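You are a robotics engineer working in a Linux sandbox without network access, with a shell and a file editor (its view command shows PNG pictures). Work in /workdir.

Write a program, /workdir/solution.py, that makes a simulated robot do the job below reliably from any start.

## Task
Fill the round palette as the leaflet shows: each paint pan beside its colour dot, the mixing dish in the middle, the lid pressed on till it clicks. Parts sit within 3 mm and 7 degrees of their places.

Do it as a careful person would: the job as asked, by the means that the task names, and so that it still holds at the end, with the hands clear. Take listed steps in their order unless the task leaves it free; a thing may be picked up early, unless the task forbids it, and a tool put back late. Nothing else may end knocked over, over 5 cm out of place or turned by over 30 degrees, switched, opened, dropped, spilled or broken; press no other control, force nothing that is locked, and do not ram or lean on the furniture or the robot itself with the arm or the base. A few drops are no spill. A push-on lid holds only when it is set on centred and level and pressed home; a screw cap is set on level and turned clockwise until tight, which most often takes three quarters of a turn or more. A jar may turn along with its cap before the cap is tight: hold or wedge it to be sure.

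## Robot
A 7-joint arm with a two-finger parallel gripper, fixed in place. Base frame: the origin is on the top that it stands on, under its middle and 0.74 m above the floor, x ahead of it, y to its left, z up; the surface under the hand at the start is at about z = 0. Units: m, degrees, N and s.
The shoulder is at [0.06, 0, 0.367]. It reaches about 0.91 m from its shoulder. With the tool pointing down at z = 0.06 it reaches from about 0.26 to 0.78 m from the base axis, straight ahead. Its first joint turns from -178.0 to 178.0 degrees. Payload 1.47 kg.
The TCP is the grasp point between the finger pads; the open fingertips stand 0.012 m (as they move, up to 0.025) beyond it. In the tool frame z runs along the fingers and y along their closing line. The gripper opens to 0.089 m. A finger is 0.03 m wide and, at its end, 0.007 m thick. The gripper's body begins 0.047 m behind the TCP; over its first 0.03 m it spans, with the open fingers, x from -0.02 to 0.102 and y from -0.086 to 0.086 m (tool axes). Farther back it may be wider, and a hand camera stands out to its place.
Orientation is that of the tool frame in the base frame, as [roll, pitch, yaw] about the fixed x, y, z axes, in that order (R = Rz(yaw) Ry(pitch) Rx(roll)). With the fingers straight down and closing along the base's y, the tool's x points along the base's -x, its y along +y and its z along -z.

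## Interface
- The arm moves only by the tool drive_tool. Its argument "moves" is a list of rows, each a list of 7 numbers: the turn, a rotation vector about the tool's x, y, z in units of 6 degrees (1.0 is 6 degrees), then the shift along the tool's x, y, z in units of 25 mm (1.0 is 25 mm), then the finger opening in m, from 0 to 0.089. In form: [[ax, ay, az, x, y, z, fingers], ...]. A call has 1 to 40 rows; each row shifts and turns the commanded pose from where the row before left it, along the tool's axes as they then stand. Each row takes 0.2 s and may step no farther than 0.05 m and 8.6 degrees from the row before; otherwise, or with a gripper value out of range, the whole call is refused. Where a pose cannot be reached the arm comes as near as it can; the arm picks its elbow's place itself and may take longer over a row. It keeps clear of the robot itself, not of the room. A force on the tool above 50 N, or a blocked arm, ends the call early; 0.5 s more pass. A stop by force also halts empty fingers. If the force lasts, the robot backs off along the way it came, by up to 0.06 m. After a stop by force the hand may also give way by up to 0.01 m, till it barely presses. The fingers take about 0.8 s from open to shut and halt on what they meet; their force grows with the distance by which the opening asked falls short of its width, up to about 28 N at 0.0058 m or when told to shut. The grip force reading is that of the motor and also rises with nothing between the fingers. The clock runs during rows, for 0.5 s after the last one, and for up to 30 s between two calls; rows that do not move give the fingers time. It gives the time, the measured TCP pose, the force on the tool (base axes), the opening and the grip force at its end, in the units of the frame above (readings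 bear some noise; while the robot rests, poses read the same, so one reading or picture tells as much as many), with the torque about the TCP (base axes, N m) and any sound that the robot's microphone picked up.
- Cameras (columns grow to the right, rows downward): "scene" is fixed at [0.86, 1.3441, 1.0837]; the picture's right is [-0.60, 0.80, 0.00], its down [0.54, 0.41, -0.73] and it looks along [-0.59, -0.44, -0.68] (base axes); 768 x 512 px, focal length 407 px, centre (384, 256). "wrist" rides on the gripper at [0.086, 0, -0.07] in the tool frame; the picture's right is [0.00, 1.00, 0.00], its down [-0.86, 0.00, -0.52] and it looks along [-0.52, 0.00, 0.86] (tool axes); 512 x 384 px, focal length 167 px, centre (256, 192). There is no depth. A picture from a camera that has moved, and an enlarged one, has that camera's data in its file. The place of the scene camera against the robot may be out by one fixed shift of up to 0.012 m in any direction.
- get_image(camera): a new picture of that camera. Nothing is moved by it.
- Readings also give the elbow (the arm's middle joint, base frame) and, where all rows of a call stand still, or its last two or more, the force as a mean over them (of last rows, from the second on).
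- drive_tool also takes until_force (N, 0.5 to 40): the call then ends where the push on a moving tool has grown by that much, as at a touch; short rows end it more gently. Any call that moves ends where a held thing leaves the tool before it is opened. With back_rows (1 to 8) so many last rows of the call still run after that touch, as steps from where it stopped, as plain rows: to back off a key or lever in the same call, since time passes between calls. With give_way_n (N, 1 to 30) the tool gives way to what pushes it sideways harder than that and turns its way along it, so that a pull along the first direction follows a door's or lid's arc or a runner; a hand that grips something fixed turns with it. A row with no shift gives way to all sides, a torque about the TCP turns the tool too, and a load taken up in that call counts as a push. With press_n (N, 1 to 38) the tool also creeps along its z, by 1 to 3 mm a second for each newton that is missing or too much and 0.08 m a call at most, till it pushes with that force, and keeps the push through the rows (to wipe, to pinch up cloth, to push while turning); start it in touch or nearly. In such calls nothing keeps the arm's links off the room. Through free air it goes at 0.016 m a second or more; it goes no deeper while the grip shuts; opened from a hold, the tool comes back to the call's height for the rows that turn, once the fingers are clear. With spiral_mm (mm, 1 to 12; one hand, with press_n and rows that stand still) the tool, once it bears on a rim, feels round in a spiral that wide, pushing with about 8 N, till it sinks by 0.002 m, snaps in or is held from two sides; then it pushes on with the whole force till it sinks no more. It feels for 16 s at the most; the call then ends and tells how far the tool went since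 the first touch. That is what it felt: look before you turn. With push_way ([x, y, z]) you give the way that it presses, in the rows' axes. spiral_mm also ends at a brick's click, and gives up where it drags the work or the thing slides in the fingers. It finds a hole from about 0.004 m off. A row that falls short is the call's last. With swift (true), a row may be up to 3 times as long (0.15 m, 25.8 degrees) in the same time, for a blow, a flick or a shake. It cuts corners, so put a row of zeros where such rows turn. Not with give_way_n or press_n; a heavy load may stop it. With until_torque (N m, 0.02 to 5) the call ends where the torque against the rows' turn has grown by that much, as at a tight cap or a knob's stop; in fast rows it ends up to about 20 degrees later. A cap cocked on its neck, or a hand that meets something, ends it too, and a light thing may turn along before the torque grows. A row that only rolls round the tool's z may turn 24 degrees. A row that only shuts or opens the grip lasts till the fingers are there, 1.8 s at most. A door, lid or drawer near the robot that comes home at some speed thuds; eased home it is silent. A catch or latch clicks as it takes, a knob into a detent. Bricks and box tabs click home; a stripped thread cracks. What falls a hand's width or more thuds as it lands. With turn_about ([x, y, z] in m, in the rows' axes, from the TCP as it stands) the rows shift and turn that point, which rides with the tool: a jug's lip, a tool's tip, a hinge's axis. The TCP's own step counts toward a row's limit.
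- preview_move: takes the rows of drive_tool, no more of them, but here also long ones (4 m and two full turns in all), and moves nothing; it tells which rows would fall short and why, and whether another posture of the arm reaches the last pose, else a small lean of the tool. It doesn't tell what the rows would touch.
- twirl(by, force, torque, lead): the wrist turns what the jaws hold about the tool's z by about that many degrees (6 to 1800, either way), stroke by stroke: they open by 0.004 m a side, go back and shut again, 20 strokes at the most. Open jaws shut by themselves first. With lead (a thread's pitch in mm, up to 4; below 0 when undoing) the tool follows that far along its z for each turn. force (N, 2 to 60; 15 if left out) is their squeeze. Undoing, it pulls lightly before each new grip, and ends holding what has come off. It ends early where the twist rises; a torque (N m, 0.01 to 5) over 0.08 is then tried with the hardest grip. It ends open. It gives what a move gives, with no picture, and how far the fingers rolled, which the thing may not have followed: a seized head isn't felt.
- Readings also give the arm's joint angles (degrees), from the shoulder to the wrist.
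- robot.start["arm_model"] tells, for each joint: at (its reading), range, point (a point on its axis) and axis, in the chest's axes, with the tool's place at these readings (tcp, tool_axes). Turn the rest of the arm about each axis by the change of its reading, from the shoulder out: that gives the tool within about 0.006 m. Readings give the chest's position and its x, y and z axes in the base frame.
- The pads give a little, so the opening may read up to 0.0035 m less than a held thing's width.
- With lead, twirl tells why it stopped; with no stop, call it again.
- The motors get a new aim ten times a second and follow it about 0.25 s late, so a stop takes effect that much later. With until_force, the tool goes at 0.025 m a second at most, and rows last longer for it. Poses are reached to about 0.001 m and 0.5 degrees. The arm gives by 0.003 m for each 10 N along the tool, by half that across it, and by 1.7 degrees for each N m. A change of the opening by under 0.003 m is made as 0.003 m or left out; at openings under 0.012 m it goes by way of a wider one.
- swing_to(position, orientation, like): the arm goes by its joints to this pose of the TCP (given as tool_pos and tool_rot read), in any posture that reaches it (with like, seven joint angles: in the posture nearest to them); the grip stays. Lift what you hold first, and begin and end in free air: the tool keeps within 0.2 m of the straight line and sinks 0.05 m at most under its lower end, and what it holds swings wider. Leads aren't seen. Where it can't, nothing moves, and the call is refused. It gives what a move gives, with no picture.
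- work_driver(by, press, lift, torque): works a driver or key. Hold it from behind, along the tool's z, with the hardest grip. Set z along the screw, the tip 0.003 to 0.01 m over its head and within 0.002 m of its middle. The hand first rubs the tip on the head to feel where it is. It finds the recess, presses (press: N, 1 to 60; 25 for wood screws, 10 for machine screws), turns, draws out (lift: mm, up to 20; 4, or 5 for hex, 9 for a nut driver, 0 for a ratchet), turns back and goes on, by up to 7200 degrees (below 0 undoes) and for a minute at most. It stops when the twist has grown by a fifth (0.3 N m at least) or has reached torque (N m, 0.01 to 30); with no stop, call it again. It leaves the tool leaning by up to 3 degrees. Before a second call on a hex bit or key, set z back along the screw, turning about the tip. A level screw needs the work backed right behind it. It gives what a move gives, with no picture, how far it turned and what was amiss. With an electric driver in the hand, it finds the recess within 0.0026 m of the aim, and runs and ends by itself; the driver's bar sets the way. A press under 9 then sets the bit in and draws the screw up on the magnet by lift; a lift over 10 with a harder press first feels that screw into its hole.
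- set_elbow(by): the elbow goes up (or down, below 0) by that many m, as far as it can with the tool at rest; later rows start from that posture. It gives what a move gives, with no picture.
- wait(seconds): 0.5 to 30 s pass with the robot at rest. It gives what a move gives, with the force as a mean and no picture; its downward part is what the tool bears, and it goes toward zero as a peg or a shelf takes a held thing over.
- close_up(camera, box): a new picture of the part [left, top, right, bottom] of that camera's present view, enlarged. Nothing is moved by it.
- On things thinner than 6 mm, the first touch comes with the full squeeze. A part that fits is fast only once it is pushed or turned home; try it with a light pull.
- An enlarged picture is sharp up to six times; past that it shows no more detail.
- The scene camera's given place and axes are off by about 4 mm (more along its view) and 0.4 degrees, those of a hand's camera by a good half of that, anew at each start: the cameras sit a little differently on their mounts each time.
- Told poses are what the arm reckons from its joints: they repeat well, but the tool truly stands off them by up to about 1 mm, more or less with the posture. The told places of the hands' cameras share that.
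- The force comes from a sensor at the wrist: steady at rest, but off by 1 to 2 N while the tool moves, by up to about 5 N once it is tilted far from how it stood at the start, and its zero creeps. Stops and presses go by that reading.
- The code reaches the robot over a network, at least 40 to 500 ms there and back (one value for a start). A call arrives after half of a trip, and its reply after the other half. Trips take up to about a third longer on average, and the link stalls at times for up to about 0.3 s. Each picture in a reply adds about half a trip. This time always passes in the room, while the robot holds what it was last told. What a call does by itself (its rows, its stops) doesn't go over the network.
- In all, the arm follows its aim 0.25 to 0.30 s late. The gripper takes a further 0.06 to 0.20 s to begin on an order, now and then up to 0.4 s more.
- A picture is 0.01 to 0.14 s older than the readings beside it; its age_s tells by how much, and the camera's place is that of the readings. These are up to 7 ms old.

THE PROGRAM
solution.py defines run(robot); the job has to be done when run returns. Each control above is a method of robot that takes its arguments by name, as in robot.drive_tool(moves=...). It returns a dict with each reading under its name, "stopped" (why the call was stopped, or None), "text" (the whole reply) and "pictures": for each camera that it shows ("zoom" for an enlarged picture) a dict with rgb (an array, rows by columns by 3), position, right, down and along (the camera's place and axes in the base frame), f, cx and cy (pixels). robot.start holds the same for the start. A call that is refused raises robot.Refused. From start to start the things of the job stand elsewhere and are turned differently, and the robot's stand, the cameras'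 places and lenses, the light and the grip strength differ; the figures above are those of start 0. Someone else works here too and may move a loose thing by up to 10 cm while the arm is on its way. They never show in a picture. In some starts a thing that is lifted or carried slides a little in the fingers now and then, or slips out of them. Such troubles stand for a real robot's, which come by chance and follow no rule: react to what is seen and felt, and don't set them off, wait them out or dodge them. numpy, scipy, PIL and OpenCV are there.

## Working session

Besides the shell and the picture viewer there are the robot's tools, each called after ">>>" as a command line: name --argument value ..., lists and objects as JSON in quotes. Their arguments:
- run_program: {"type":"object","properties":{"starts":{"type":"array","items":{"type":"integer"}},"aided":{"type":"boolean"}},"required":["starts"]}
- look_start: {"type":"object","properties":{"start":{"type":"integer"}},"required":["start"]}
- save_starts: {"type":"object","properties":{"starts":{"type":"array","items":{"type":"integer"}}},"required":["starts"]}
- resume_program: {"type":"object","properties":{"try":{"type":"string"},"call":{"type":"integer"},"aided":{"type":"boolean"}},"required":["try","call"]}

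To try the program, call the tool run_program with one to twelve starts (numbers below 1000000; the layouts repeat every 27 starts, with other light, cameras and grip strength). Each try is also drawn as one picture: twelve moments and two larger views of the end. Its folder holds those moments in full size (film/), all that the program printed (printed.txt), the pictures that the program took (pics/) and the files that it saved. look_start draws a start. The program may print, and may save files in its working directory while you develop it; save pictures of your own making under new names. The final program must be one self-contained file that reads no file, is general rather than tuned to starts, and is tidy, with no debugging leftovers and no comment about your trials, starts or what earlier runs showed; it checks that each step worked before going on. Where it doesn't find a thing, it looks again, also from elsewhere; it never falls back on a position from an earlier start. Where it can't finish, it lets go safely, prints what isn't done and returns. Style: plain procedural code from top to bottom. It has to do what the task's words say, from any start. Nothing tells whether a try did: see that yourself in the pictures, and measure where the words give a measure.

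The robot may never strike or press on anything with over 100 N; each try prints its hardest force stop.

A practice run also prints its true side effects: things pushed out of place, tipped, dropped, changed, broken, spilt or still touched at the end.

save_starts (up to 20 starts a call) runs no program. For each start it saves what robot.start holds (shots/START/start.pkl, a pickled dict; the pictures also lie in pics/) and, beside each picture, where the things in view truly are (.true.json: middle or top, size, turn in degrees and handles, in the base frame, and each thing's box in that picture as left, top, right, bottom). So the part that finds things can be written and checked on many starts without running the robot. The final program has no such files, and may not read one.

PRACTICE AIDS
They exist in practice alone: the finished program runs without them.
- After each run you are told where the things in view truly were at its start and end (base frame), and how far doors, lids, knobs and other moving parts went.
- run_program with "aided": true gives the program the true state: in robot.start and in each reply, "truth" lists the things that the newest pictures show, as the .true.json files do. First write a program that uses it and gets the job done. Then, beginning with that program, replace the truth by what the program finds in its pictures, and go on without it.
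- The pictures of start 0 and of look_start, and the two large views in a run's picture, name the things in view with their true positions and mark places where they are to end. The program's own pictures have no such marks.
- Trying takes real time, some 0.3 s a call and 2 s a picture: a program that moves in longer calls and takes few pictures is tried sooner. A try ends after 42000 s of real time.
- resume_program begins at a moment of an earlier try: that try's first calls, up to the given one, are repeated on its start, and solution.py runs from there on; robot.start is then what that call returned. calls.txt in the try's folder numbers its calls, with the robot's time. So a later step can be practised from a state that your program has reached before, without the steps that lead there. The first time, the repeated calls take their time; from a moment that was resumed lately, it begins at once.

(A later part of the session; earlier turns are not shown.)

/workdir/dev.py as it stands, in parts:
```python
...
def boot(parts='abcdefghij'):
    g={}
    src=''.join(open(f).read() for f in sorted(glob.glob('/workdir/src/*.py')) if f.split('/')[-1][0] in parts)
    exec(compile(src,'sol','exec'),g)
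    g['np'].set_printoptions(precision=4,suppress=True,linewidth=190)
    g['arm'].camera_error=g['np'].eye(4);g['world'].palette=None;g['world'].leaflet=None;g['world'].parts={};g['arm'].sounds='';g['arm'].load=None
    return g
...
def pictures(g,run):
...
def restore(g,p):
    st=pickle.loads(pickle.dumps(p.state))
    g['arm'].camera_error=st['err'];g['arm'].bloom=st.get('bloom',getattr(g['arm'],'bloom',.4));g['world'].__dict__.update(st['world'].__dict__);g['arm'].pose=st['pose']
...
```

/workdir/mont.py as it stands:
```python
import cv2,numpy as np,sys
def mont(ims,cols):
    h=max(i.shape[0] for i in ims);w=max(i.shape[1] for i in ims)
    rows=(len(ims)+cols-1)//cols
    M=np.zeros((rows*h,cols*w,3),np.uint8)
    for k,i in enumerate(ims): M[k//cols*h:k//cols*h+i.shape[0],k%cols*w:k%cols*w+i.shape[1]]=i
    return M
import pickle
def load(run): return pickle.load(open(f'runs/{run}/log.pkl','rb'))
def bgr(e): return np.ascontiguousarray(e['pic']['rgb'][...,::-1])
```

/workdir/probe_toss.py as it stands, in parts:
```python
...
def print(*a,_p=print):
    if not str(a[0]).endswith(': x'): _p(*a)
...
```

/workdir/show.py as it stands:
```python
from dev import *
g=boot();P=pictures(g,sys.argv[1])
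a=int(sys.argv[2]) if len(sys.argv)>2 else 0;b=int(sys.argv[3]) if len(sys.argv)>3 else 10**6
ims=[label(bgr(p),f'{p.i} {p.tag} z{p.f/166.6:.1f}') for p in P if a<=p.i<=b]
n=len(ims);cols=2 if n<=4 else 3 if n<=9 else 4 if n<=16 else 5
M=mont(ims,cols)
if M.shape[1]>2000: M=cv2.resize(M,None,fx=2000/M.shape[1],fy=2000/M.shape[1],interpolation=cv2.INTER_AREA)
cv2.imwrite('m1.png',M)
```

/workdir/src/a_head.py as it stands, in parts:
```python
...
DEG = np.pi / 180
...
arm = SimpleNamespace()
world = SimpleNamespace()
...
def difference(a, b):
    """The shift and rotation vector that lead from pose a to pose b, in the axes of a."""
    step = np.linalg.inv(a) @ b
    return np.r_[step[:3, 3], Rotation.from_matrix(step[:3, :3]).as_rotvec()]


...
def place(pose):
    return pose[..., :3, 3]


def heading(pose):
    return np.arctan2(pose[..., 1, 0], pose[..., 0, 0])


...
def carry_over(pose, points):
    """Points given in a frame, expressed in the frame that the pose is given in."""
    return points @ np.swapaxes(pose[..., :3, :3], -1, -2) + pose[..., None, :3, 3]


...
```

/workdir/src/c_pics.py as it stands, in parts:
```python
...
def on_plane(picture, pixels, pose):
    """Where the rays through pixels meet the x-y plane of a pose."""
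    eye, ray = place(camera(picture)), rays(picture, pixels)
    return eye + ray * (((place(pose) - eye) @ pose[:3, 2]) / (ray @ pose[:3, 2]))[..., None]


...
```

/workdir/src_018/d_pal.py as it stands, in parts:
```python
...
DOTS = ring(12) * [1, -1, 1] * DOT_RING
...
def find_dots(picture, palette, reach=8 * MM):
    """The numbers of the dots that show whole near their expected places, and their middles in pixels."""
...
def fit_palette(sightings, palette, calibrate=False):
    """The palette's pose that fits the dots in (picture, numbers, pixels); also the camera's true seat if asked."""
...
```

>>> run_program --starts '[100,101,102,103,104,105]'

```text
start 100: the program ran to its end; ended at 712 s after 406 calls; force stops 0; side effects: none; picture: runs/020_start100/film.png
truly, at the start (base frame, m): yellow paint pan middle [0.455, 0.213, 0.018], turned 43.0 degrees; orange paint pan middle [0.207, -0.059, 0.018], turned -155.0 degrees; red paint pan middle [0.611, 0.185, 0.018], turned -62.0 degrees; pink paint pan middle [0.564, 0.353, 0.018], turned -86.0 degrees; purple paint pan middle [0.245, 0.007, 0.018], turned 158.0 degrees; blue paint pan middle [0.627, 0.078, 0.018], turned -60.0 degrees; teal paint pan middle [0.508, 0.287, 0.018], turned 142.0 degrees; green paint pan middle [0.161, -0.105, 0.018], turned -155.0 degrees; gold paint pan middle [0.547, 0.153, 0.018], turned -130.0 degrees; brown paint pan middle [0.668, 0.3, 0.018], turned -23.0 degrees; grey paint pan middle [0.115, -0.151, 0.018], turned -143.0 degrees; black paint pan middle [0.729, 0.112, 0.018], turned 67.0 degrees; mixing dish middle [0.725, 0.245, 0.02], turned -172.0 degrees; clear palette lid middle [0.296, -0.275, 0.033], turned 43.0 degrees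; round palette middle [0.444, 0.023, 0.018], turned -135.0 degrees; palette board middle [0.444, 0.023, 0.005], turned -135.0 degrees
truly, at the end (base frame, m): yellow paint pan middle [0.486, -0.02, 0.029], turned -135.0 degrees; orange paint pan middle [0.459, -0.034, 0.029], turned -165.0 degrees; red paint pan middle [0.429, -0.035, 0.029], turned 165.0 degrees; pink paint pan middle [0.402, -0.019, 0.029], turned 135.0 degrees; purple paint pan middle [0.387, 0.007, 0.029], turned 105.0 degrees; blue paint pan middle [0.387, 0.038, 0.029], turned 75.0 degrees; teal paint pan middle [0.402, 0.064, 0.029], turned 45.0 degrees; green paint pan middle [0.429, 0.08, 0.029], turned 15.0 degrees; gold paint pan middle [0.459, 0.08, 0.029], turned -15.0 degrees; brown paint pan middle [0.486, 0.064, 0.029], turned -45.0 degrees; grey paint pan middle [0.502, 0.037, 0.029], turned -75.0 degrees; black paint pan middle [0.501, 0.007, 0.029], turned -105.0 degrees; mixing dish middle [0.445, 0.022, 0.031], turned 158.0 degrees; clear palette lid middle [0.444, 0.023, 0.044], turned 90.0 degrees; round palette middle [0.444, 0.023, 0.018], turned -135.0 degrees; palette board middle [0.444, 0.023, 0.005], turned -135.0 degrees
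lid: the lid is not centred
Done: the palette is filled and its lid has clicked.
calls 407 pics 120 robot time 711.6 real 480

start 101: the program ran to its end; ended at 684 s after 438 calls; force stops 0; side effects: none; picture: runs/020_start101/film.png
truly, at the start (base frame, m): yellow paint pan middle [0.509, -0.21, 0.018], turned -83.0 degrees; orange paint pan middle [0.105, -0.188, 0.018], turned 160.0 degrees; red paint pan middle [0.595, -0.302, 0.018], turned -59.0 degrees; pink paint pan middle [0.689, -0.137, 0.018], turned 45.0 degrees; purple paint pan middle [0.235, -0.142, 0.018], turned -65.0 degrees; blue paint pan middle [0.485, -0.372, 0.018], turned -38.0 degrees; teal paint pan middle [0.575, -0.193, 0.018], turned -168.0 degrees; green paint pan middle [0.04, -0.188, 0.018], turned 160.0 degrees; gold paint pan middle [0.511, -0.263, 0.018], turned -175.0 degrees; brown paint pan middle [0.744, -0.402, 0.009], turned -2.0 degrees; grey paint pan middle [-0.025, -0.188, 0.018], turned 172.0 degrees; black paint pan middle [0.566, -0.378, 0.018], turned -73.0 degrees; mixing dish middle [0.663, -0.416, 0.02], turned -149.0 degrees; clear palette lid middle [0.075, -0.343, 0.033], turned 180.0 degrees; round palette middle [0.33, -0.298, 0.018], turned -180.0 degrees; palette board middle [0.33, -0.298, 0.005], turned -180.0 degrees
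truly, at the end (base frame, m): yellow paint pan middle [0.33, -0.357, 0.029], turned -180.0 degrees; orange paint pan middle [0.301, -0.35, 0.029], turned 150.0 degrees; red paint pan middle [0.279, -0.328, 0.029], turned 120.0 degrees; pink paint pan middle [0.271, -0.299, 0.029], turned 90.0 degrees; purple paint pan middle [0.279, -0.268, 0.029], turned 60.0 degrees; blue paint pan middle [0.301, -0.247, 0.029], turned 30.0 degrees; teal paint pan middle [0.33, -0.239, 0.029], turned 0.0 degrees; green paint pan middle [0.36, -0.248, 0.029], turned -30.0 degrees; gold paint pan middle [0.381, -0.269, 0.029], turned -60.0 degrees; brown paint pan middle [0.39, -0.298, 0.029], turned -90.0 degrees; grey paint pan middle [0.382, -0.327, 0.029], turned -120.0 degrees; black paint pan middle [0.359, -0.349, 0.029], turned -150.0 degrees; mixing dish middle [0.33, -0.298, 0.031], turned -145.0 degrees; clear palette lid middle [0.33, -0.298, 0.044], turned -140.0 degrees; round palette middle [0.33, -0.298, 0.018], turned 180.0 degrees; palette board middle [0.33, -0.298, 0.005], turned 180.0 degrees
truly, parts that move: window handle turns from 0 (shut) to 90 (open) degrees: 0 at the start, 0 to 0 on the way, 0 at the end
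red: it is not where it was
gold: it has slipped out of the fingers
Done: the palette is filled and its lid has clicked.
calls 439 pics 130 robot time 684.5 real 474

start 102: the program ran to its end; ended at 736 s after 465 calls; force stops 0; side effects: none; picture: runs/020_start102/film.png
truly, at the start (base frame, m): yellow paint pan middle [0.212, -0.404, 0.018], turned 76.0 degrees; orange paint pan middle [-0.013, -0.279, 0.018], turned 65.0 degrees; red paint pan middle [0.21, -0.603, 0.018], turned 140.0 degrees; pink paint pan middle [0.387, -0.567, 0.016], turned -103.0 degrees; purple paint pan middle [0.077, -0.298, 0.018], turned -65.0 degrees; blue paint pan middle [0.083, -0.638, 0.018], turned -157.0 degrees; teal paint pan middle [0.309, -0.312, 0.009], turned -57.0 degrees; green paint pan middle [-0.105, -0.161, 0.018], turned 115.0 degrees; gold paint pan middle [0.147, -0.56, 0.018], turned -138.0 degrees; brown paint pan middle [0.293, -0.675, 0.018], turned 50.0 degrees; grey paint pan middle [-0.151, -0.115, 0.018], turned 127.0 degrees; black paint pan middle [0.15, -0.663, 0.018], turned 150.0 degrees; mixing dish middle [0.215, -0.696, 0.02], turned 53.0 degrees; clear palette lid middle [-0.19, -0.296, 0.033], turned 135.0 degrees; leaflet middle [-0.164, -0.653, 0.133], turned 134.0 degrees; round palette middle [0.023, -0.444, 0.018], turned 135.0 degrees
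truly, at the end (base frame, m): yellow paint pan middle [-0.02, -0.486, 0.029], turned 135.0 degrees; orange paint pan middle [-0.034, -0.46, 0.029], turned 105.0 degrees; red paint pan middle [-0.035, -0.429, 0.029], turned 75.0 degrees; pink paint pan middle [-0.02, -0.403, 0.029], turned 45.0 degrees; purple paint pan middle [0.008, -0.387, 0.029], turned 15.0 degrees; blue paint pan middle [0.037, -0.387, 0.029], turned -15.0 degrees; teal paint pan middle [0.064, -0.403, 0.029], turned -45.0 degrees; green paint pan middle [0.08, -0.43, 0.029], turned -75.0 degrees; gold paint pan middle [0.08, -0.46, 0.029], turned -105.0 degrees; brown paint pan middle [0.064, -0.486, 0.029], turned -135.0 degrees; grey paint pan middle [0.037, -0.502, 0.029], turned -165.0 degrees; black paint pan middle [0.008, -0.501, 0.029], turned 165.0 degrees; mixing dish middle [0.022, -0.444, 0.031], turned 18.0 degrees; clear palette lid middle [0.023, -0.444, 0.044], turned 167.0 degrees; round palette middle [0.023, -0.444, 0.018], turned 135.0 degrees; palette board middle [0.023, -0.444, 0.005], turned 135.0 degrees
Done: the palette is filled and its lid has clicked.
calls 466 pics 139 robot time 735.7 real 497

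start 103: the program ran to its end; ended at 37 s after 27 calls; force stops 0; side effects: none; picture: runs/020_start103/film.png
truly, at the start (base frame, m): yellow paint pan middle [0.486, 0.189, 0.018], turned -58.0 degrees; orange paint pan middle [0.231, -0.07, 0.018], turned 141.0 degrees; red paint pan middle [0.603, 0.21, 0.018], turned -130.0 degrees; pink paint pan middle [0.571, 0.392, 0.016], turned 91.0 degrees; purple paint pan middle [0.224, 0.055, 0.014], turned 34.0 degrees; blue paint pan middle [0.661, 0.053, 0.018], turned 41.0 degrees; teal paint pan middle [0.513, 0.244, 0.018], turned 50.0 degrees; green paint pan middle [0.161, -0.105, 0.018], turned -155.0 degrees; gold paint pan middle [0.547, 0.153, 0.018], turned -130.0 degrees; brown paint pan middle [0.645, 0.262, 0.018], turned -29.0 degrees; grey paint pan middle [0.115, -0.151, 0.018], turned -143.0 degrees; black paint pan middle [0.693, 0.191, 0.018], turned -133.0 degrees; mixing dish middle [0.747, 0.238, 0.02], turned -79.0 degrees; clear palette lid middle [0.296, -0.19, 0.033], turned -135.0 degrees; round palette middle [0.444, 0.023, 0.018], turned -135.0 degrees; palette board middle [0.444, 0.023, 0.005], turned -135.0 degrees
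truly, at the end (base frame, m): yellow paint pan middle [0.486, 0.189, 0.018], turned -58.0 degrees; orange paint pan middle [0.231, -0.07, 0.018], turned 141.0 degrees; red paint pan middle [0.603, 0.21, 0.018], turned -130.0 degrees; pink paint pan middle [0.571, 0.392, 0.016], turned 91.0 degrees; purple paint pan middle [0.224, 0.055, 0.014], turned 34.0 degrees; blue paint pan middle [0.661, 0.053, 0.018], turned 41.0 degrees; teal paint pan middle [0.513, 0.244, 0.018], turned 50.0 degrees; green paint pan middle [0.161, -0.105, 0.018], turned -155.0 degrees; gold paint pan middle [0.547, 0.153, 0.018], turned -130.0 degrees; brown paint pan middle [0.645, 0.262, 0.018], turned -29.0 degrees; grey paint pan middle [0.115, -0.151, 0.018], turned -143.0 degrees; black paint pan middle [0.693, 0.191, 0.018], turned -133.0 degrees; mixing dish middle [0.747, 0.238, 0.02], turned -79.0 degrees; clear palette lid middle [0.296, -0.19, 0.033], turned -135.0 degrees; round palette middle [0.444, 0.023, 0.018], turned -135.0 degrees; palette board middle [0.444, 0.023, 0.005], turned -135.0 degrees
Giving up: the palette's dots cannot be measured
Not done: the lid is not pressed on; not in place: yellow, orange, red, pink, purple, blue, teal, green, gold, brown, grey, black, dish, lid.
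calls 28 pics 12 robot time 37.2 real 24

start 104: the program ran to its end; ended at 755 s after 461 calls; force stops 0; side effects: none; picture: runs/020_start104/film.png
truly, at the start (base frame, m): yellow paint pan middle [0.416, 0.143, 0.018], turned -123.0 degrees; orange paint pan middle [0.136, -0.129, 0.018], turned -155.0 degrees; red paint pan middle [0.532, 0.139, 0.018], turned -130.0 degrees; pink paint pan middle [0.519, 0.281, 0.018], turned 91.0 degrees; purple paint pan middle [0.156, -0.049, 0.018], turned 38.0 degrees; blue paint pan middle [0.553, -0.03, 0.018], turned 145.0 degrees; teal paint pan middle [0.45, 0.223, 0.018], turned 4.0 degrees; gold paint pan middle [0.508, 0.075, 0.018], turned -51.0 degrees; brown paint pan middle [0.589, 0.196, 0.018], turned -110.0 degrees; black paint pan middle [0.684, 0.05, 0.018], turned 34.0 degrees; mixing dish middle [0.68, 0.216, 0.017], turned -91.0 degrees; clear palette lid middle [0.225, -0.26, 0.033], turned -135.0 degrees; leaflet middle [0.574, -0.255, 0.133], turned -135.0 degrees; round palette middle [0.373, -0.048, 0.018], turned -135.0 degrees; palette board middle [0.373, -0.048, 0.005], turned -135.0 degrees
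truly, at the end (base frame, m): yellow paint pan middle [0.415, -0.09, 0.029], turned -135.0 degrees; orange paint pan middle [0.389, -0.105, 0.029], turned -165.0 degrees; red paint pan middle [0.359, -0.105, 0.029], turned 165.0 degrees; pink paint pan middle [0.331, -0.09, 0.029], turned 135.0 degrees; purple paint pan middle [0.317, -0.064, 0.029], turned 105.0 degrees; blue paint pan middle [0.317, -0.032, 0.029], turned 75.0 degrees; teal paint pan middle [0.331, -0.007, 0.029], turned 45.0 degrees; green paint pan middle [0.359, 0.009, 0.029], turned 15.0 degrees; gold paint pan middle [0.389, 0.008, 0.029], turned -15.0 degrees; brown paint pan middle [0.415, -0.006, 0.029], turned -45.0 degrees; grey paint pan middle [0.431, -0.033, 0.029], turned -75.0 degrees; black paint pan middle [0.43, -0.063, 0.029], turned -105.0 degrees; mixing dish middle [0.375, -0.048, 0.031], turned -33.0 degrees; clear palette lid middle [0.374, -0.048, 0.044], turned -89.0 degrees; round palette middle [0.374, -0.048, 0.018], turned -135.0 degrees; palette board middle [0.373, -0.048, 0.005], turned -135.0 degrees
truly, parts that move: window handle turns from 0 (shut) to 90 (open) degrees: 0 at the start, 0 to 0 on the way, 0 at the end
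orange: the hand is held up on its way down
lid: it is not where it was
Done: the palette is filled and its lid has clicked.
calls 462 pics 136 robot time 754.6 real 511

start 105: the program ran to its end; ended at 831 s after 469 calls; force stops 0; side effects: none; picture: runs/020_start105/film.png
truly, at the start (base frame, m): yellow paint pan middle [0.417, 0.242, 0.015], turned 77.0 degrees; orange paint pan middle [0.233, -0.051, 0.018], turned -168.0 degrees; red paint pan middle [0.632, 0.205, 0.018], turned -132.0 degrees; pink paint pan middle [0.556, 0.362, 0.018], turned 137.0 degrees; purple paint pan middle [0.218, 0.016, 0.018], turned -48.0 degrees; blue paint pan middle [0.631, 0.072, 0.018], turned 69.0 degrees; teal paint pan middle [0.509, 0.305, 0.018], turned -55.0 degrees; green paint pan middle [0.161, -0.105, 0.018], turned -155.0 degrees; gold paint pan middle [0.54, 0.16, 0.018], turned -164.0 degrees; brown paint pan middle [0.66, 0.266, 0.018], turned -110.0 degrees; black paint pan middle [0.695, 0.126, 0.018], turned -171.0 degrees; mixing dish middle [0.745, 0.213, 0.02], turned -16.0 degrees; clear palette lid middle [0.271, -0.277, 0.033], turned -49.0 degrees; leaflet middle [0.645, -0.184, 0.133], turned -135.0 degrees; round palette middle [0.444, 0.023, 0.018], turned -135.0 degrees; palette board middle [0.444, 0.023, 0.005], turned -135.0 degrees
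truly, at the end (base frame, m): yellow paint pan middle [0.486, -0.019, 0.029], turned -136.0 degrees; orange paint pan middle [0.459, -0.035, 0.029], turned -165.0 degrees; red paint pan middle [0.429, -0.034, 0.029], turned 165.0 degrees; pink paint pan middle [0.403, -0.02, 0.029], turned 135.0 degrees; purple paint pan middle [0.388, 0.007, 0.029], turned 105.0 degrees; blue paint pan middle [0.388, 0.037, 0.029], turned 75.0 degrees; teal paint pan middle [0.403, 0.064, 0.029], turned 45.0 degrees; green paint pan middle [0.43, 0.079, 0.029], turned 15.0 degrees; gold paint pan middle [0.46, 0.08, 0.029], turned -15.0 degrees; brown paint pan middle [0.487, 0.064, 0.029], turned -45.0 degrees; grey paint pan middle [0.502, 0.037, 0.029], turned -75.0 degrees; black paint pan middle [0.502, 0.007, 0.029], turned -105.0 degrees; mixing dish middle [0.444, 0.022, 0.031], turned -23.0 degrees; clear palette lid middle [0.445, 0.022, 0.044], turned 14.0 degrees; round palette middle [0.445, 0.022, 0.018], turned -135.0 degrees; palette board middle [0.444, 0.023, 0.005], turned -135.0 degrees
teal: it has slipped out of the fingers
lid: it has slipped out of the fingers
Done: the palette is filled and its lid has clicked.
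calls 470 pics 136 robot time 830.8 real 552
```

```bash
cd /workdir && python3 an.py 020 | cut -c1-180; cat src/d_pal.py; python3 show.py 020_start103
```

```text
== 020_start100
     89  144.7 plan_fetch red at [0.611 0.184 0.027] pitch 25 tilt 0>0 cost 0.1 fits True along False skew False
 100  171.2 measure_grip True change [-0.8  0.1 -2.1  0.2 -4.3 -0.1] 
 101  171.2 locate_palette True moved [-0.3  1.3  0.   0.   0.   0. ]
    108  182.3 plan_fetch pink at [0.565 0.353 0.026] pitch 25 tilt 0>0 cost 0.0 fits True along False skew False
 124  214.5 locate_palette True moved [-0.  -1.7  0.   0.   0.   0. ]
    259  448.3 plan_fetch brown at [0.668 0.299 0.026] pitch 25 tilt 0>0 cost 0.1 fits True along False skew False
 270  470.4 measure_grip True change [ 0.8  0.3 -1.5 -0.   3.4  0.1] 
    372  645.8 plan_fetch lid at [ 0.295 -0.276  0.057] pitch -0 tilt 0>0 cost 0.0 fits True along False skew False
 395  686.4 in_place lid False [ 0.5  0.8 -0.5 -1.3  2.   0. ] 
 395  686.4 press TROUBLE the lid is not centred
    395  686.4 plan_fetch lid at [0.444 0.021 0.068] pitch 0 tilt 2>0 cost 0.0 fits True along False skew False
 398  691.8 come_to False 
== 020_start101
     99  147.4 plan_fetch red at [ 0.596 -0.303  0.028] pitch 15 tilt 0>0 cost 0.6 fits True along False skew False
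 105  158.9 come_to TROUBLE it is not where it was
    111  168.6 plan_fetch red at [ 0.666 -0.293  0.028] pitch 0 tilt 0>0 cost 0.7 fits True along False skew False
 122  187.7 measure_grip True change [-0.6 -0.2 -5.2 -0.1 -2.6 -0.2] 
 126  193.4 lower False off [-2.   0.2  5.6 -0.1  0.3  0.1] F [-0.1, 0.1, 0.0] stop
    197  300.3 plan_fetch teal at [ 0.575 -0.194  0.028] pitch 25 tilt 0>0 cost 0.4 fits True along False skew False
 213  324.7 locate_palette True moved [-0.3  1.3  0.   0.   0.   0.1]
    237  368.3 plan_fetch green at [ 0.46  -0.181  0.026] pitch 25 tilt 0>0 cost 0.1 fits True along False skew False
 249  392.2 locate_palette True moved [ 1.1 -0.5  0.   0.   0.  -0.1]
    256  401.8 plan_fetch gold at [ 0.512 -0.264  0.028] pitch 25 tilt 0>0 cost 0.1 fits True along False skew False
 267  417.6 !! carry<deliver stopped in row 13: the held thing left the tool; the commanded pose is now the measured one None
 267  420.8 deliver TROUBLE it has slipped out of the fingers
    273  430.9 plan_fetch gold at [ 0.48  -0.37   0.027] pitch 25 tilt 0>0 cost 0.2 fits True along False skew False
 284  448.1 measure_grip True change [ 0.1  0.2 -1.1  0.2  4.5  0. ] 
== 020_start102
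    115  182.0 plan_fetch orange at [ 0.2   -0.46   0.026] pitch 35 tilt 0>0 cost 0.2 fits True along False skew False
 129  201.4 locate_palette True moved [-1.1  1.2  0.   0.   0.   0. ]
    162  246.9 plan_fetch pink at [ 0.39  -0.565  0.025] pitch -1 tilt 18>0 cost 0.5 fits True along False skew False
 178  274.6 lower False off [ 0.2 -0.6  4.2 -0.  -0.1  0. ] F [-0.4, 1.2, -0.2] stop
    229  353.3 plan_fetch teal at [ 0.306 -0.313  0.01 ] pitch 35 tilt 0>0 cost 0.6 fits True along False skew False
 247  380.4 locate_palette True moved [-2.2  0.5  0.   0.   0.   0. ]
    315  497.3 plan_fetch brown at [ 0.292 -0.674  0.028] pitch 25 tilt 0>0 cost 0.1 fits True along False skew False
 328  518.1 locate_palette True moved [ 0.1 -1.7  0.   0.   0.  -0.1]
    377  601.0 plan_fetch black at [ 0.149 -0.663  0.026] pitch 25 tilt 0>0 cost 0.1 fits True along False skew False
 401  632.4 in_place yellow False [ 1.3 -0.   2.2 -1.3 -0.6 -0. ] 
 401  632.4 inspect unseated ['yellow']
    401  632.4 plan_fetch yellow at [-0.021 -0.485  0.039] pitch 36 tilt 1>0 cost 0.2 fits True along False skew False
 404  642.4 come_to False 
== 020_start103
  25   34.9 calibrate_camera TROUBLE the palette's dots cannot be measured
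== 020_start104
     93  144.3 plan_fetch orange at [ 0.136 -0.129  0.028] pitch 25 tilt 0>0 cost 1.7 fits False along False skew False
  99  155.9 come_to TROUBLE the hand is held up on its way down
    141  230.2 plan_fetch red at [0.532 0.139 0.028] pitch -0 tilt 0>0 cost 0.7 fits True along False skew False
 156  256.0 lower False off [-0.4 -0.3  6.9 -0.3  0.3 -0. ] F [-0.2, 0.0, 1.5] stop
    188  303.2 plan_fetch purple at [ 0.156 -0.049  0.027] pitch 55 tilt 0>0 cost 4.5 fits False along True skew True
 203  340.1 lower False off [0.5 0.1 4.8 0.1 0.1 0.3] F [0.0, -0.5, 1.4] stop
    422  687.1 plan_fetch lid at [ 0.225 -0.26   0.057] pitch 0 tilt 0>0 cost 0.1 fits True along False skew False
 428  700.2 come_to TROUBLE it is not where it was
== 020_start105
     58   97.5 plan_fetch yellow at [0.415 0.244 0.022] pitch 14 tilt 18>0 cost 0.0 fits True along False skew False
  69  120.9 measure_grip True change [-0.3  0.7 -3.6  0.4  4.1  1.2] 
     99  166.4 plan_fetch red at [0.632 0.207 0.017] pitch 25 tilt 0>0 cost 0.3 fits True along False skew False
 112  191.5 locate_palette True moved [-0.2  1.7  0.   0.   0.   0. ]
    119  202.5 plan_fetch pink at [0.556 0.362 0.026] pitch 25 tilt 0>0 cost 0.4 fits True along False skew False
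 132  225.6 locate_palette True moved [-0.9 -1.8  0.   0.   0.  -0. ]
    155  269.4 plan_fetch purple at [ 0.419 -0.159  0.026] pitch 15 tilt 0>0 cost 0.6 fits True along False skew False
 166  290.5 measure_grip True change [ 0.2 -0.5 -3.1  0.3 -2.3 -0.2] 
    196  337.4 plan_fetch teal at [0.51  0.306 0.025] pitch 25 tilt 0>0 cost 0.1 fits True along False skew False
 207  358.3 !! carry<deliver stopped in row 27: the held thing left the tool; the commanded pose is now the measured one thud
 207  364.5 deliver TROUBLE it has slipped out of the fingers
    273  483.0 plan_fetch green at [0.481 0.24  0.026] pitch 25 tilt 0>0 cost 0.1 fits True along False skew False
 284  504.2 measure_grip True change [-0.9  0.6 -3.9 -0.2  2.8 -0.3] 
 285  504.2 locate_palette True moved [-1.5  1.6  0.   0.   0.   0. ]
    292  515.5 plan_fetch gold at [0.541 0.16  0.026] pitch 25 tilt 0>0 cost 0.0 fits True along False skew False
 304  537.1 locate_palette True moved [ 0.4 -2.   0.   0.   0.  -0.1]
    426  751.1 plan_fetch lid at [ 0.272 -0.279  0.056] pitch 0 tilt 0>0 cost 0.0 fits True along False skew False
 436  771.7 take TROUBLE it has slipped out of the fingers
 437  771.7 !! withdraw<back_off stopped in row 1: the held thing left the tool; the commanded pose is now the measured one None


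# ---------------------------------------------------------------- the palette and the leaflet

DOTS = ring(12) * [1, -1, 1] * DOT_RING
POCKETS = turn("z", -np.arange(12) * 30 * DEG) @ shift(POCKET_RING) @ turn("z", -90 * DEG)


def colour_distance(a, b):
    """Between colours given against white; hue counts for more than brightness."""
    def features(colour):
        colour = np.asarray(colour) + 0.08
        mean = colour.mean(-1, keepdims=True)
        return np.concatenate([colour / mean, 0.7 * np.log(mean)], -1)
    return length(features(a) - features(b))


def dot_colours(picture, palette):
    dots = carry_over(palette, DOTS)
    paint = np.median(colours_at(picture, dots[:, None] + ring(8) * 0.4 * DOT_RADIUS), 1)
    blank = colours_at(picture, carry_over(palette @ turn("z", np.array([-10, -8, 8, 10]) * DEG), DOTS))
    return paint / (np.median(blank, 0) + 1)


def spot_palette(picture):
    """The palette's rough pose from its ring of coloured dots, or None."""
    step = 2 * MM
    grid = ground_grid(place(picture.told), 0.7, step, DOT_HEIGHT)
    darkest = np.log(colours_at(picture, grid).min(2) + 20)
    around = cv2.morphologyEx(darkest, cv2.MORPH_CLOSE, cv2.getStructuringElement(cv2.MORPH_ELLIPSE, (11, 11)))
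    dotted = np.minimum(around - darkest, 0.5) * in_frame(picture, grid)
    dotted = cv2.GaussianBlur(dotted.astype(np.float32), (0, 0), 1.5)
    angles = np.arange(0, 30, 2) * DEG
    margin = int(DOT_RING / step) + 1
    side = len(grid) - 2 * margin
    scores = np.zeros((len(angles), side, side), np.float32)
    for score, angle in zip(scores, angles):
        for offset, weight in ((0, 1), (15 * DEG, -1)):
            for u, v, _ in np.rint(carry_over(turn("z", angle + offset), DOTS) / step).astype(int) + margin:
                score += weight * dotted[v:v + side, u:u + side]
    k, v, u = np.unravel_index(scores.argmax(), scores.shape)
    if scores.max() < 1.5:
        return None
    rough = shift(*grid[v + margin, u + margin]) @ turn("z", angles[k])
    colours, seen = dot_colours(picture, rough), in_frame(picture, carry_over(rough, DOTS))
    misfit = [np.minimum(colour_distance(np.roll(colours, -k, 0), list(PAINTS.values())), 1)[np.roll(seen, -k)].mean()
              for k in range(12)]
    if min(misfit) > 0.6:
        return None
    return rough @ turn("z", -np.argmin(misfit) * 30 * DEG)


def find_dots(picture, palette, reach=8 * MM):
    """The numbers of the dots that show whole near their expected places, and their middles in pixels."""
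    step = 0.4 * MM
    numbers, pixels = [], []
    dots = carry_over(palette, DOTS)
    whole = in_frame(picture, dots[:, None] + ring(8) * DOT_RADIUS * 1.1).all(1)
    offsets = ground_grid([0, 0], DOT_RADIUS + 3 * MM, step, 0.0)
    disc = (length(offsets) < DOT_RADIUS) * 2.0 - (length(offsets) < DOT_RADIUS + 3 * MM)
    for number in np.flatnonzero(whole):
        grid = ground_grid(dots[number], DOT_RADIUS + 3 * MM + reach, step, dots[number, 2])
        darkest = np.log(colours_at(picture, grid).min(2) + 20)
        match = cv2.matchTemplate(darkest, -disc.astype(np.float32), cv2.TM_CCOEFF_NORMED)
        v, u = np.unravel_index(match.argmax(), match.shape)
        middle = grid[v + len(disc) // 2, u + len(disc) // 2]
        if match.max() < 0.5:
            continue
        outward = ring(24)
        edge = middle + outward * DOT_RADIUS
        sight = place(picture.told) - edge
        free = length((edge + sight * WALL_TOP / sight[:, 2:] - place(palette))[:, :2]) > RING_RADIUS + MM
        if free.sum() < 16:
            continue
        offset, strength = edges_along(picture, edge[free], outward[free], 1.5 * MM)
        circle = least_squares(lambda x: outward[free, :2] @ x[:2] + x[2] - offset / MM, np.zeros(3),
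                               loss="cauchy", f_scale=0.15)
        if (np.abs(circle.fun) < 0.35).mean() > 0.75 and -1.1 < circle.x[2] < 0.5 and np.median(strength) > 0.06:
            numbers.append(number)
            pixels.append(project(picture, middle + np.r_[circle.x[:2], 0] * MM))
    return np.array(numbers, int), np.array(pixels).reshape(-1, 2)


def edges_along(picture, points, ways, reach, first=False):
    """How far along each way the picture brightens most steeply (or first does so clearly), and by what share."""
    step = 0.15 * MM
    pixel = length(points.mean(0) - place(picture.told)) / picture.f
    blur = max(0.25 * MM, 0.7 * pixel)
    spare = int(3 * blur / step)
    back = max(reach, 4 * MM) if first else reach
    offsets = np.arange(-int(back / step) - spare, int(reach / step) + spare + 1) * step
    darkest = colours_at(picture, points[:, None] + offsets[:, None] * ways[:, None]).min(2)
    slope = gaussian_filter1d(darkest, blur / step, axis=1, order=1)[:, spare:-spare] * 2.5 * blur / step
    each, best = np.arange(len(points)), np.clip(slope.argmax(1), 1, slope.shape[1] - 2)
    if first:
        share = (slope / (darkest[:, spare:-spare] + 20))[:, 1:-1]
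        clear = ((slope[:, 1:-1] > slope[:, :-2]) & (slope[:, 1:-1] >= slope[:, 2:])
                 & (share > np.clip(0.4 * share.max(1, keepdims=True), 0.1, 0.22)))
        best = np.where(clear.any(1), clear.argmax(1) + 1, best)
    before, peak, after = (slope[each, best + k] for k in (-1, 0, 1))
    fine = np.clip((before - after) / (2 * np.minimum(before - 2 * peak + after, -1e-6)), -1, 1)
    return offsets[best + spare] + fine * step, peak / (darkest[each, best + spare] + 20)


def blur_width(picture, points):
    return length(points - place(picture.told)) / picture.f + 0.25 * MM


def bloom_round(picture, pixels):
    """How far white spreads over paint in the picture, in blur widths: each dot looks smaller by that much."""
    dots = on_plane(picture, pixels, world.palette)
    shrunk = [-np.median(edges_along(picture, dot + ring(24) * DOT_RADIUS, ring(24), 1.5 * MM)[0]) for dot in dots]
    return 1.3 * np.array(shrunk) / blur_width(picture, dots)


def fit_palette(sightings, palette, calibrate=False):
    """The palette's pose that fits the dots in (picture, numbers, pixels); also the camera's true seat if asked."""
    if calibrate:
        palette = shift(z=DOT_HEIGHT - place(palette)[2]) @ palette

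    def misfit(x):
        pose = palette @ nudge([x[0], x[1], x[3] if calibrate else 0, 0, 0, x[2]])
        error = nudge(x[4:]) if calibrate else arm.camera_error
        parts = [(project(picture, carry_over(pose, DOTS[numbers]), picture.told @ error) - pixels).ravel()
                 * length(place(picture.told) - place(pose)) / picture.f / MM for picture, numbers, pixels in sightings]
        return np.concatenate(parts + [x[3:4] / (2 * MM), x[4:7] / (5 * MM), x[7:] / (0.6 * DEG)])

    fit = least_squares(misfit, np.zeros(10 if calibrate else 3), x_scale=MM, loss="soft_l1", f_scale=0.3)
    if calibrate:
        arm.camera_error = nudge(fit.x[4:])
    x = fit.x
    return palette @ nudge([x[0], x[1], x[3] if calibrate else 0, 0, 0, x[2]]), np.percentile(np.abs(fit.fun), 80) * MM


def measure_leaflet(pictures):
    """The leaflet's sloping face from print that shows in two pictures, or None."""
    sift = cv2.SIFT_create(contrastThreshold=0.02)
    found = [sift.detectAndCompute(cv2.cvtColor(picture.rgb, cv2.COLOR_RGB2GRAY), None) for picture in pictures]
    if min(len(keys) for keys, _ in found) < 20:
        return None
    pairs = [best for best, second in cv2.BFMatcher().knnMatch(found[0][1], found[1][1], k=2)
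             if best.distance < 0.85 * second.distance]
    pixels = [np.array([found[0][0][pair.queryIdx].pt for pair in pairs]).reshape(-1, 2),
              np.array([found[1][0][pair.trainIdx].pt for pair in pairs]).reshape(-1, 2)]
    a, b = (rays(picture, spots) for picture, spots in zip(pictures, pixels))
    base, normal = place(camera(pictures[1])) - place(camera(pictures[0])), np.cross(a, b)
    points = place(camera(pictures[0])) + a * ((np.cross(base, b) * normal).sum(1) / length(normal) ** 2)[:, None]
    points = points[(length(project(pictures[1], points) - pixels[1]) < 1.5) & (stand_gap(points) > 0.05)
                    & (np.abs(points[:, 2] - 0.15) < 0.13) & (length(points - place(world.palette)) < 0.6)]
    if len(points) < 25:
        return None
    trios = points[np.random.default_rng(0).integers(len(points), size=(500, 3))]
    normals = unit(np.cross(trios[:, 1] - trios[:, 0], trios[:, 2] - trios[:, 0]) + 1e-12)
    close = np.abs(((points[:, None] - trios[:, 0]) * normals).sum(2)) < 5 * MM
    points = points[close[:, (close.sum(0) * (np.abs(normals[:, 2]) < 0.9)).argmax()]]
    if len(points) < 25:
        return None
    normal = np.linalg.svd(points - points.mean(0), full_matrices=False)[2][2]
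    normal *= np.sign(normal[2])
    slope = np.arccos(normal[2])
    pose = shift(*points.mean(0)[:2], 0) @ turn("z", np.arctan2(normal[0], -normal[1]))
    left, right = np.percentile(carry_over(np.linalg.inv(pose), points)[:, 0], [0.5, 99.5])
    pose = pose @ shift((left + right) / 2, -points[:, 2].mean() / np.tan(slope))
    spare = max(LEAFLET_WIDTH - (right - left), 0.01) / 2
    leaflet = SimpleNamespace(pose=pose, slope=slope, half_width=LEAFLET_WIDTH / 2 + spare, depth=TALLEST / np.tan(slope))

    # The sheet is wider than its print; its ends show as steps in brightness.
    offsets = np.arange(-spare - 0.01, spare + 0.01, MM)
    steps = np.zeros(len(offsets))
    for picture, side in zip(pictures * 2, (-1, -1, 1, 1)):
        across, height = np.meshgrid(offsets + side * LEAFLET_WIDTH / 2, np.linspace(0.01, 0.12, 23))
        edge = carry_over(pose, np.stack([across, height / np.tan(slope), height], -1))
        inner, outer = (colours_at(picture, edge + side * gap * pose[:3, 0]).min(2) + 20 for gap in (-5 * MM, 5 * MM))
        steps += np.median(np.clip(np.log(inner / outer), 0, 0.7) * in_frame(picture, edge), 0)
    if steps.max() > 0.8:
        leaflet.pose = pose @ shift(offsets[steps > 0.8 * steps.max()].mean())
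        leaflet.half_width = LEAFLET_WIDTH / 2 + 4 * MM
    return leaflet
```

View /workdir/m1.png

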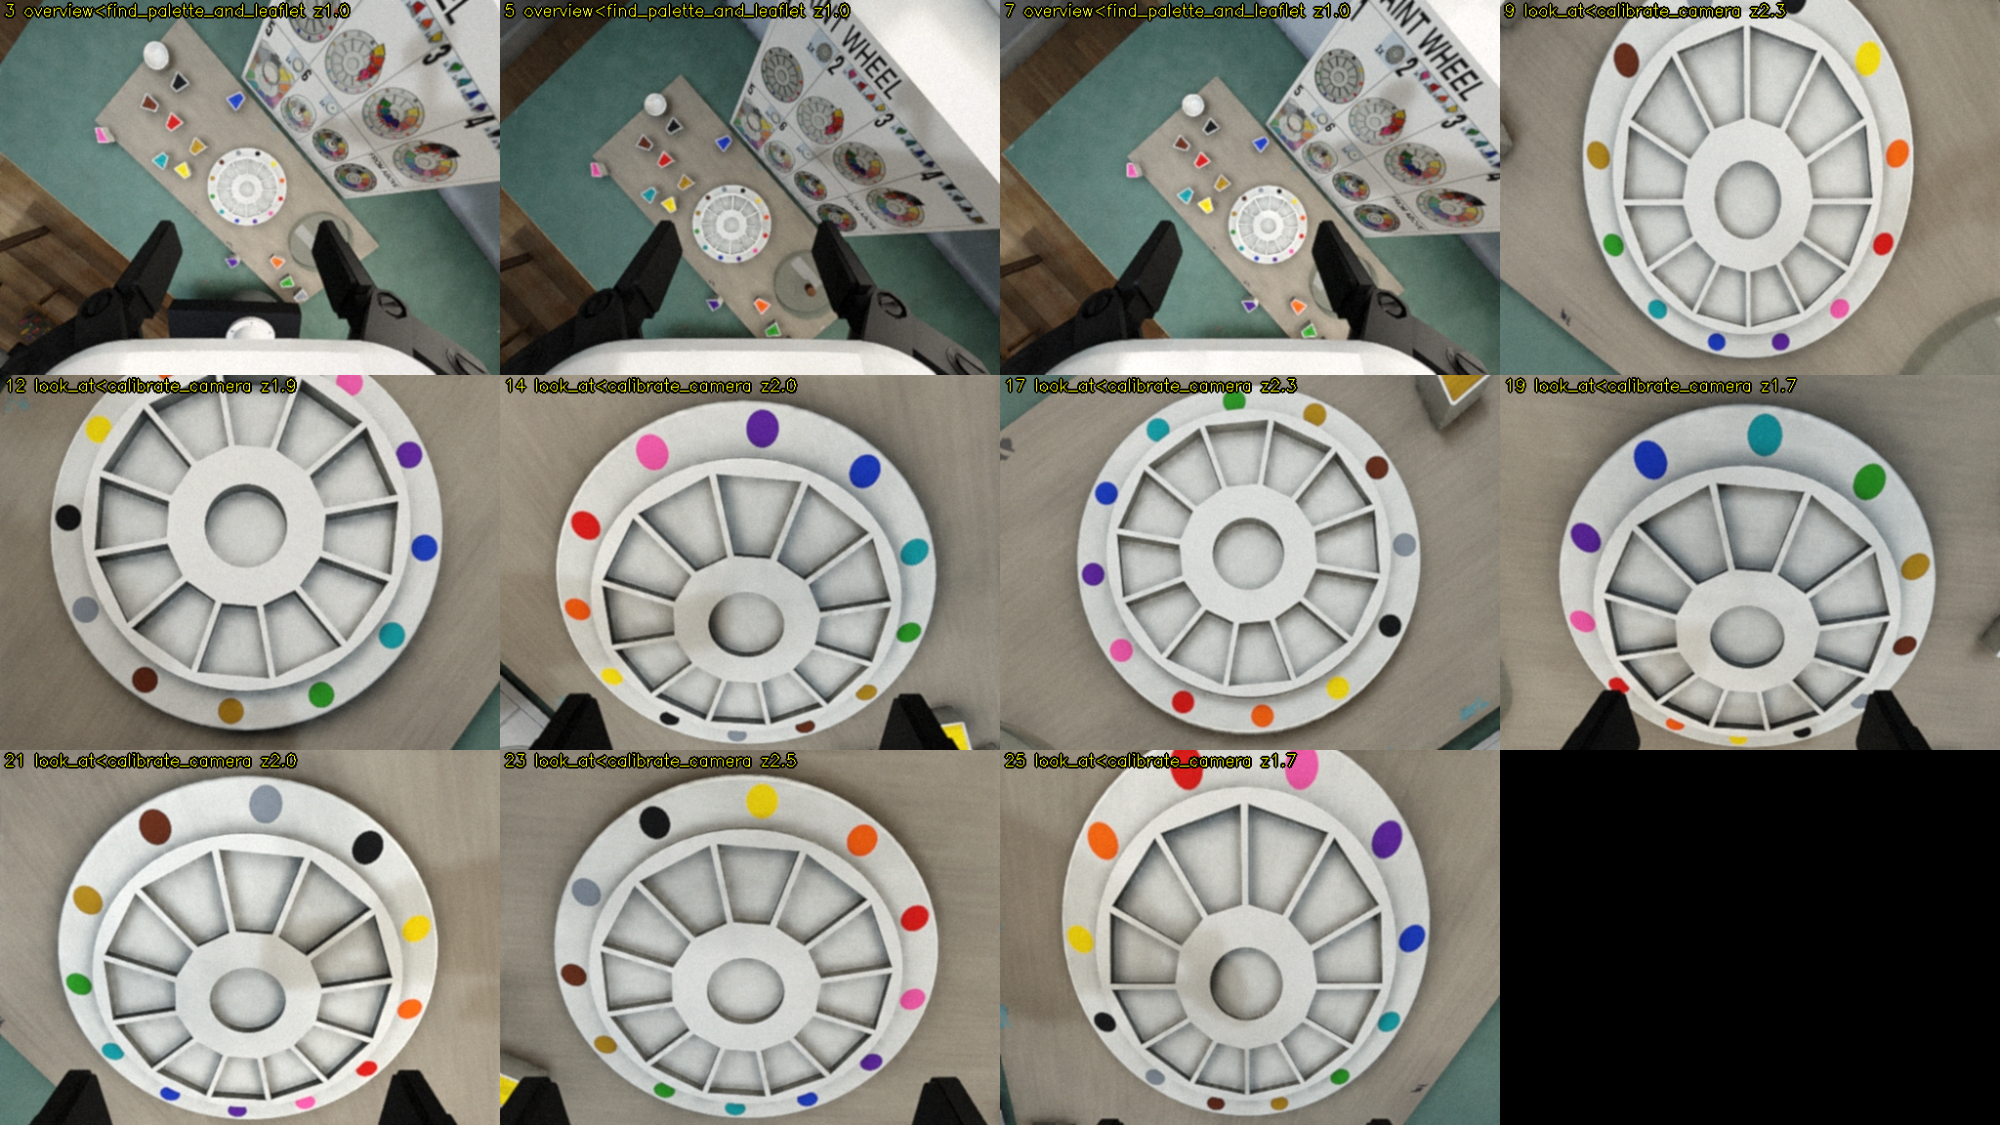

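```bash
cd /workdir && cat > t_cal.py <<'E'
from dev import *
g=boot();globals().update(g)
for run in sys.argv[1:]:
    P=[p for p in pictures(g,run) if p.tag=='look_at<calibrate_camera']
    restore(g,P[0]);S=[];out=[]
    for p in P:
        n,px=find_dots(p,world.palette)
        if len(n)<6: out.append(f'({len(n)})');continue
        S.append((p,n,px));world.palette,m=fit_palette(S,world.palette,True);out.append(f'{len(n)}:{m*1000:.2f}')
    e=difference(np.eye(4),arm.camera_error)
    print(run,' '.join(out),'err',(e[:3]*1000).round(1),(e[3:]/DEG).round(2),'z',round(place(world.palette)[2]*1000,1))
    if len(sys.argv)<3:
        for p,n,px in S:
            r=(on_plane(p,px,world.palette)-carry_over(world.palette,DOTS[n]))[:,:2]*1000
            print(r.mean(0).round(2),'spread',(r-r.mean(0)).std().round(2),'yaw',round(heading(p.tool)/DEG),'pitch',round(np.degrees(np.arcsin(p.tool[2,0]))))
E
python3 t_cal.py 020_start103; python3 t_cal.py $(ls runs | grep -E "^0(16|19|20)")
```

```text
020_start103 10:0.11 9:0.20 10:0.30 12:0.30 10:0.66 12:0.64 12:0.64 10:0.61 err [ 3.  -1.9  7.5] [-0.19 -0.25 -0.23] z 20.9
[0.01 0.62] spread 0.09 yaw 0 pitch 0
[-0.06  0.41] spread 0.23 yaw -100 pitch 30
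[-0.42 -0.27] spread 0.2 yaw -160 pitch 0
[0.45 0.27] spread 0.13 yaw 100 pitch 30
[-0.22 -0.97] spread 0.21 yaw 140 pitch 0
[ 0.07 -0.07] spread 0.12 yaw 20 pitch 0
[-0.2   0.03] spread 0.18 yaw -40 pitch 0
[ 0.01 -0.07] spread 0.11 yaw -120 pitch 0
016_start56 10:0.07 10:0.10 10:0.12 12:0.13 10:0.15 err [ 0.5 -0.6 -1.6] [-0.05 -0.15 -0.01] z 21.2
016_start63 10:0.11 9:0.12 12:0.15 12:0.24 10:0.25 err [ 0.5 -0.1  4.1] [-0.01  0.45 -0.04] z 20.2
016_start66 10:0.09 10:0.09 10:0.15 12:0.14 9:0.14 err [ 1.4  0.6 -0.7] [ 0.27 -0.09  0.  ] z 21.1
016_start70 10:0.08 10:0.11 9:0.18 12:0.27 10:0.32 err [-0.2  2.2  1.9] [-0.25  0.07 -0.18] z 21.1
016_start74 10:0.08 9:0.13 11:0.11 12:0.18 10:0.19 err [-0.9 -0.6 -0.1] [ 0.16 -0.13 -0.14] z 21.6
016_start77 11:0.07 10:0.12 10:0.15 12:0.16 10:0.19 err [0.7 0.9 0.6] [ 0.13  0.19 -0.09] z 20.8
019_start28 10:0.08 10:0.13 9:0.13 12:0.34 10:0.34 err [2.5 2.3 3.7] [ 0.05 -0.09  0.41] z 21.1
019_start30 10:0.08 10:0.15 10:0.19 11:0.20 10:0.21 err [0.9 0.5 2.1] [-0.    0.03  0.44] z 19.9
019_start34 10:0.08 10:0.17 12:0.18 12:0.28 10:0.34 err [-0.6 -0.4  4.6] [-0.03 -0.03  0.08] z 21.6
019_start41 10:0.10 10:0.11 11:0.15 12:0.37 11:0.34 err [ 1.   0.9 -1.5] [-0.01 -0.22  0.39] z 20.7
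020_start100 10:0.08 10:0.08 12:0.09 12:0.12 11:0.14 err [ 0.6  0.5 -3.4] [-0.02 -0.04  0.11] z 21.3
020_start101 10:0.10 8:0.15 9:0.18 12:0.34 9:0.41 err [-3.7 -0.6  1.5] [-0.05 -0.13  0.06] z 22.4
020_start102 12:0.10 9:0.10 10:0.19 12:0.20 10:0.25 err [-2.7  0.5  4.9] [-0.08  0.    0.17] z 21.0
020_start103 10:0.11 9:0.20 10:0.30 12:0.30 10:0.66 12:0.64 12:0.64 10:0.61 err [ 3.  -1.9  7.5] [-0.19 -0.25 -0.23] z 20.9
020_start104 8:0.09 10:0.11 10:0.14 12:0.13 11:0.16 err [-3.   1.9 -5.6] [ 0.06 -0.   -0.06] z 21.8
020_start105 10:0.11 8:0.12 12:0.15 12:0.39 10:0.35 err [ 1.8  0.8 -2.5] [0.18 0.07 0.03] z 20.0
```

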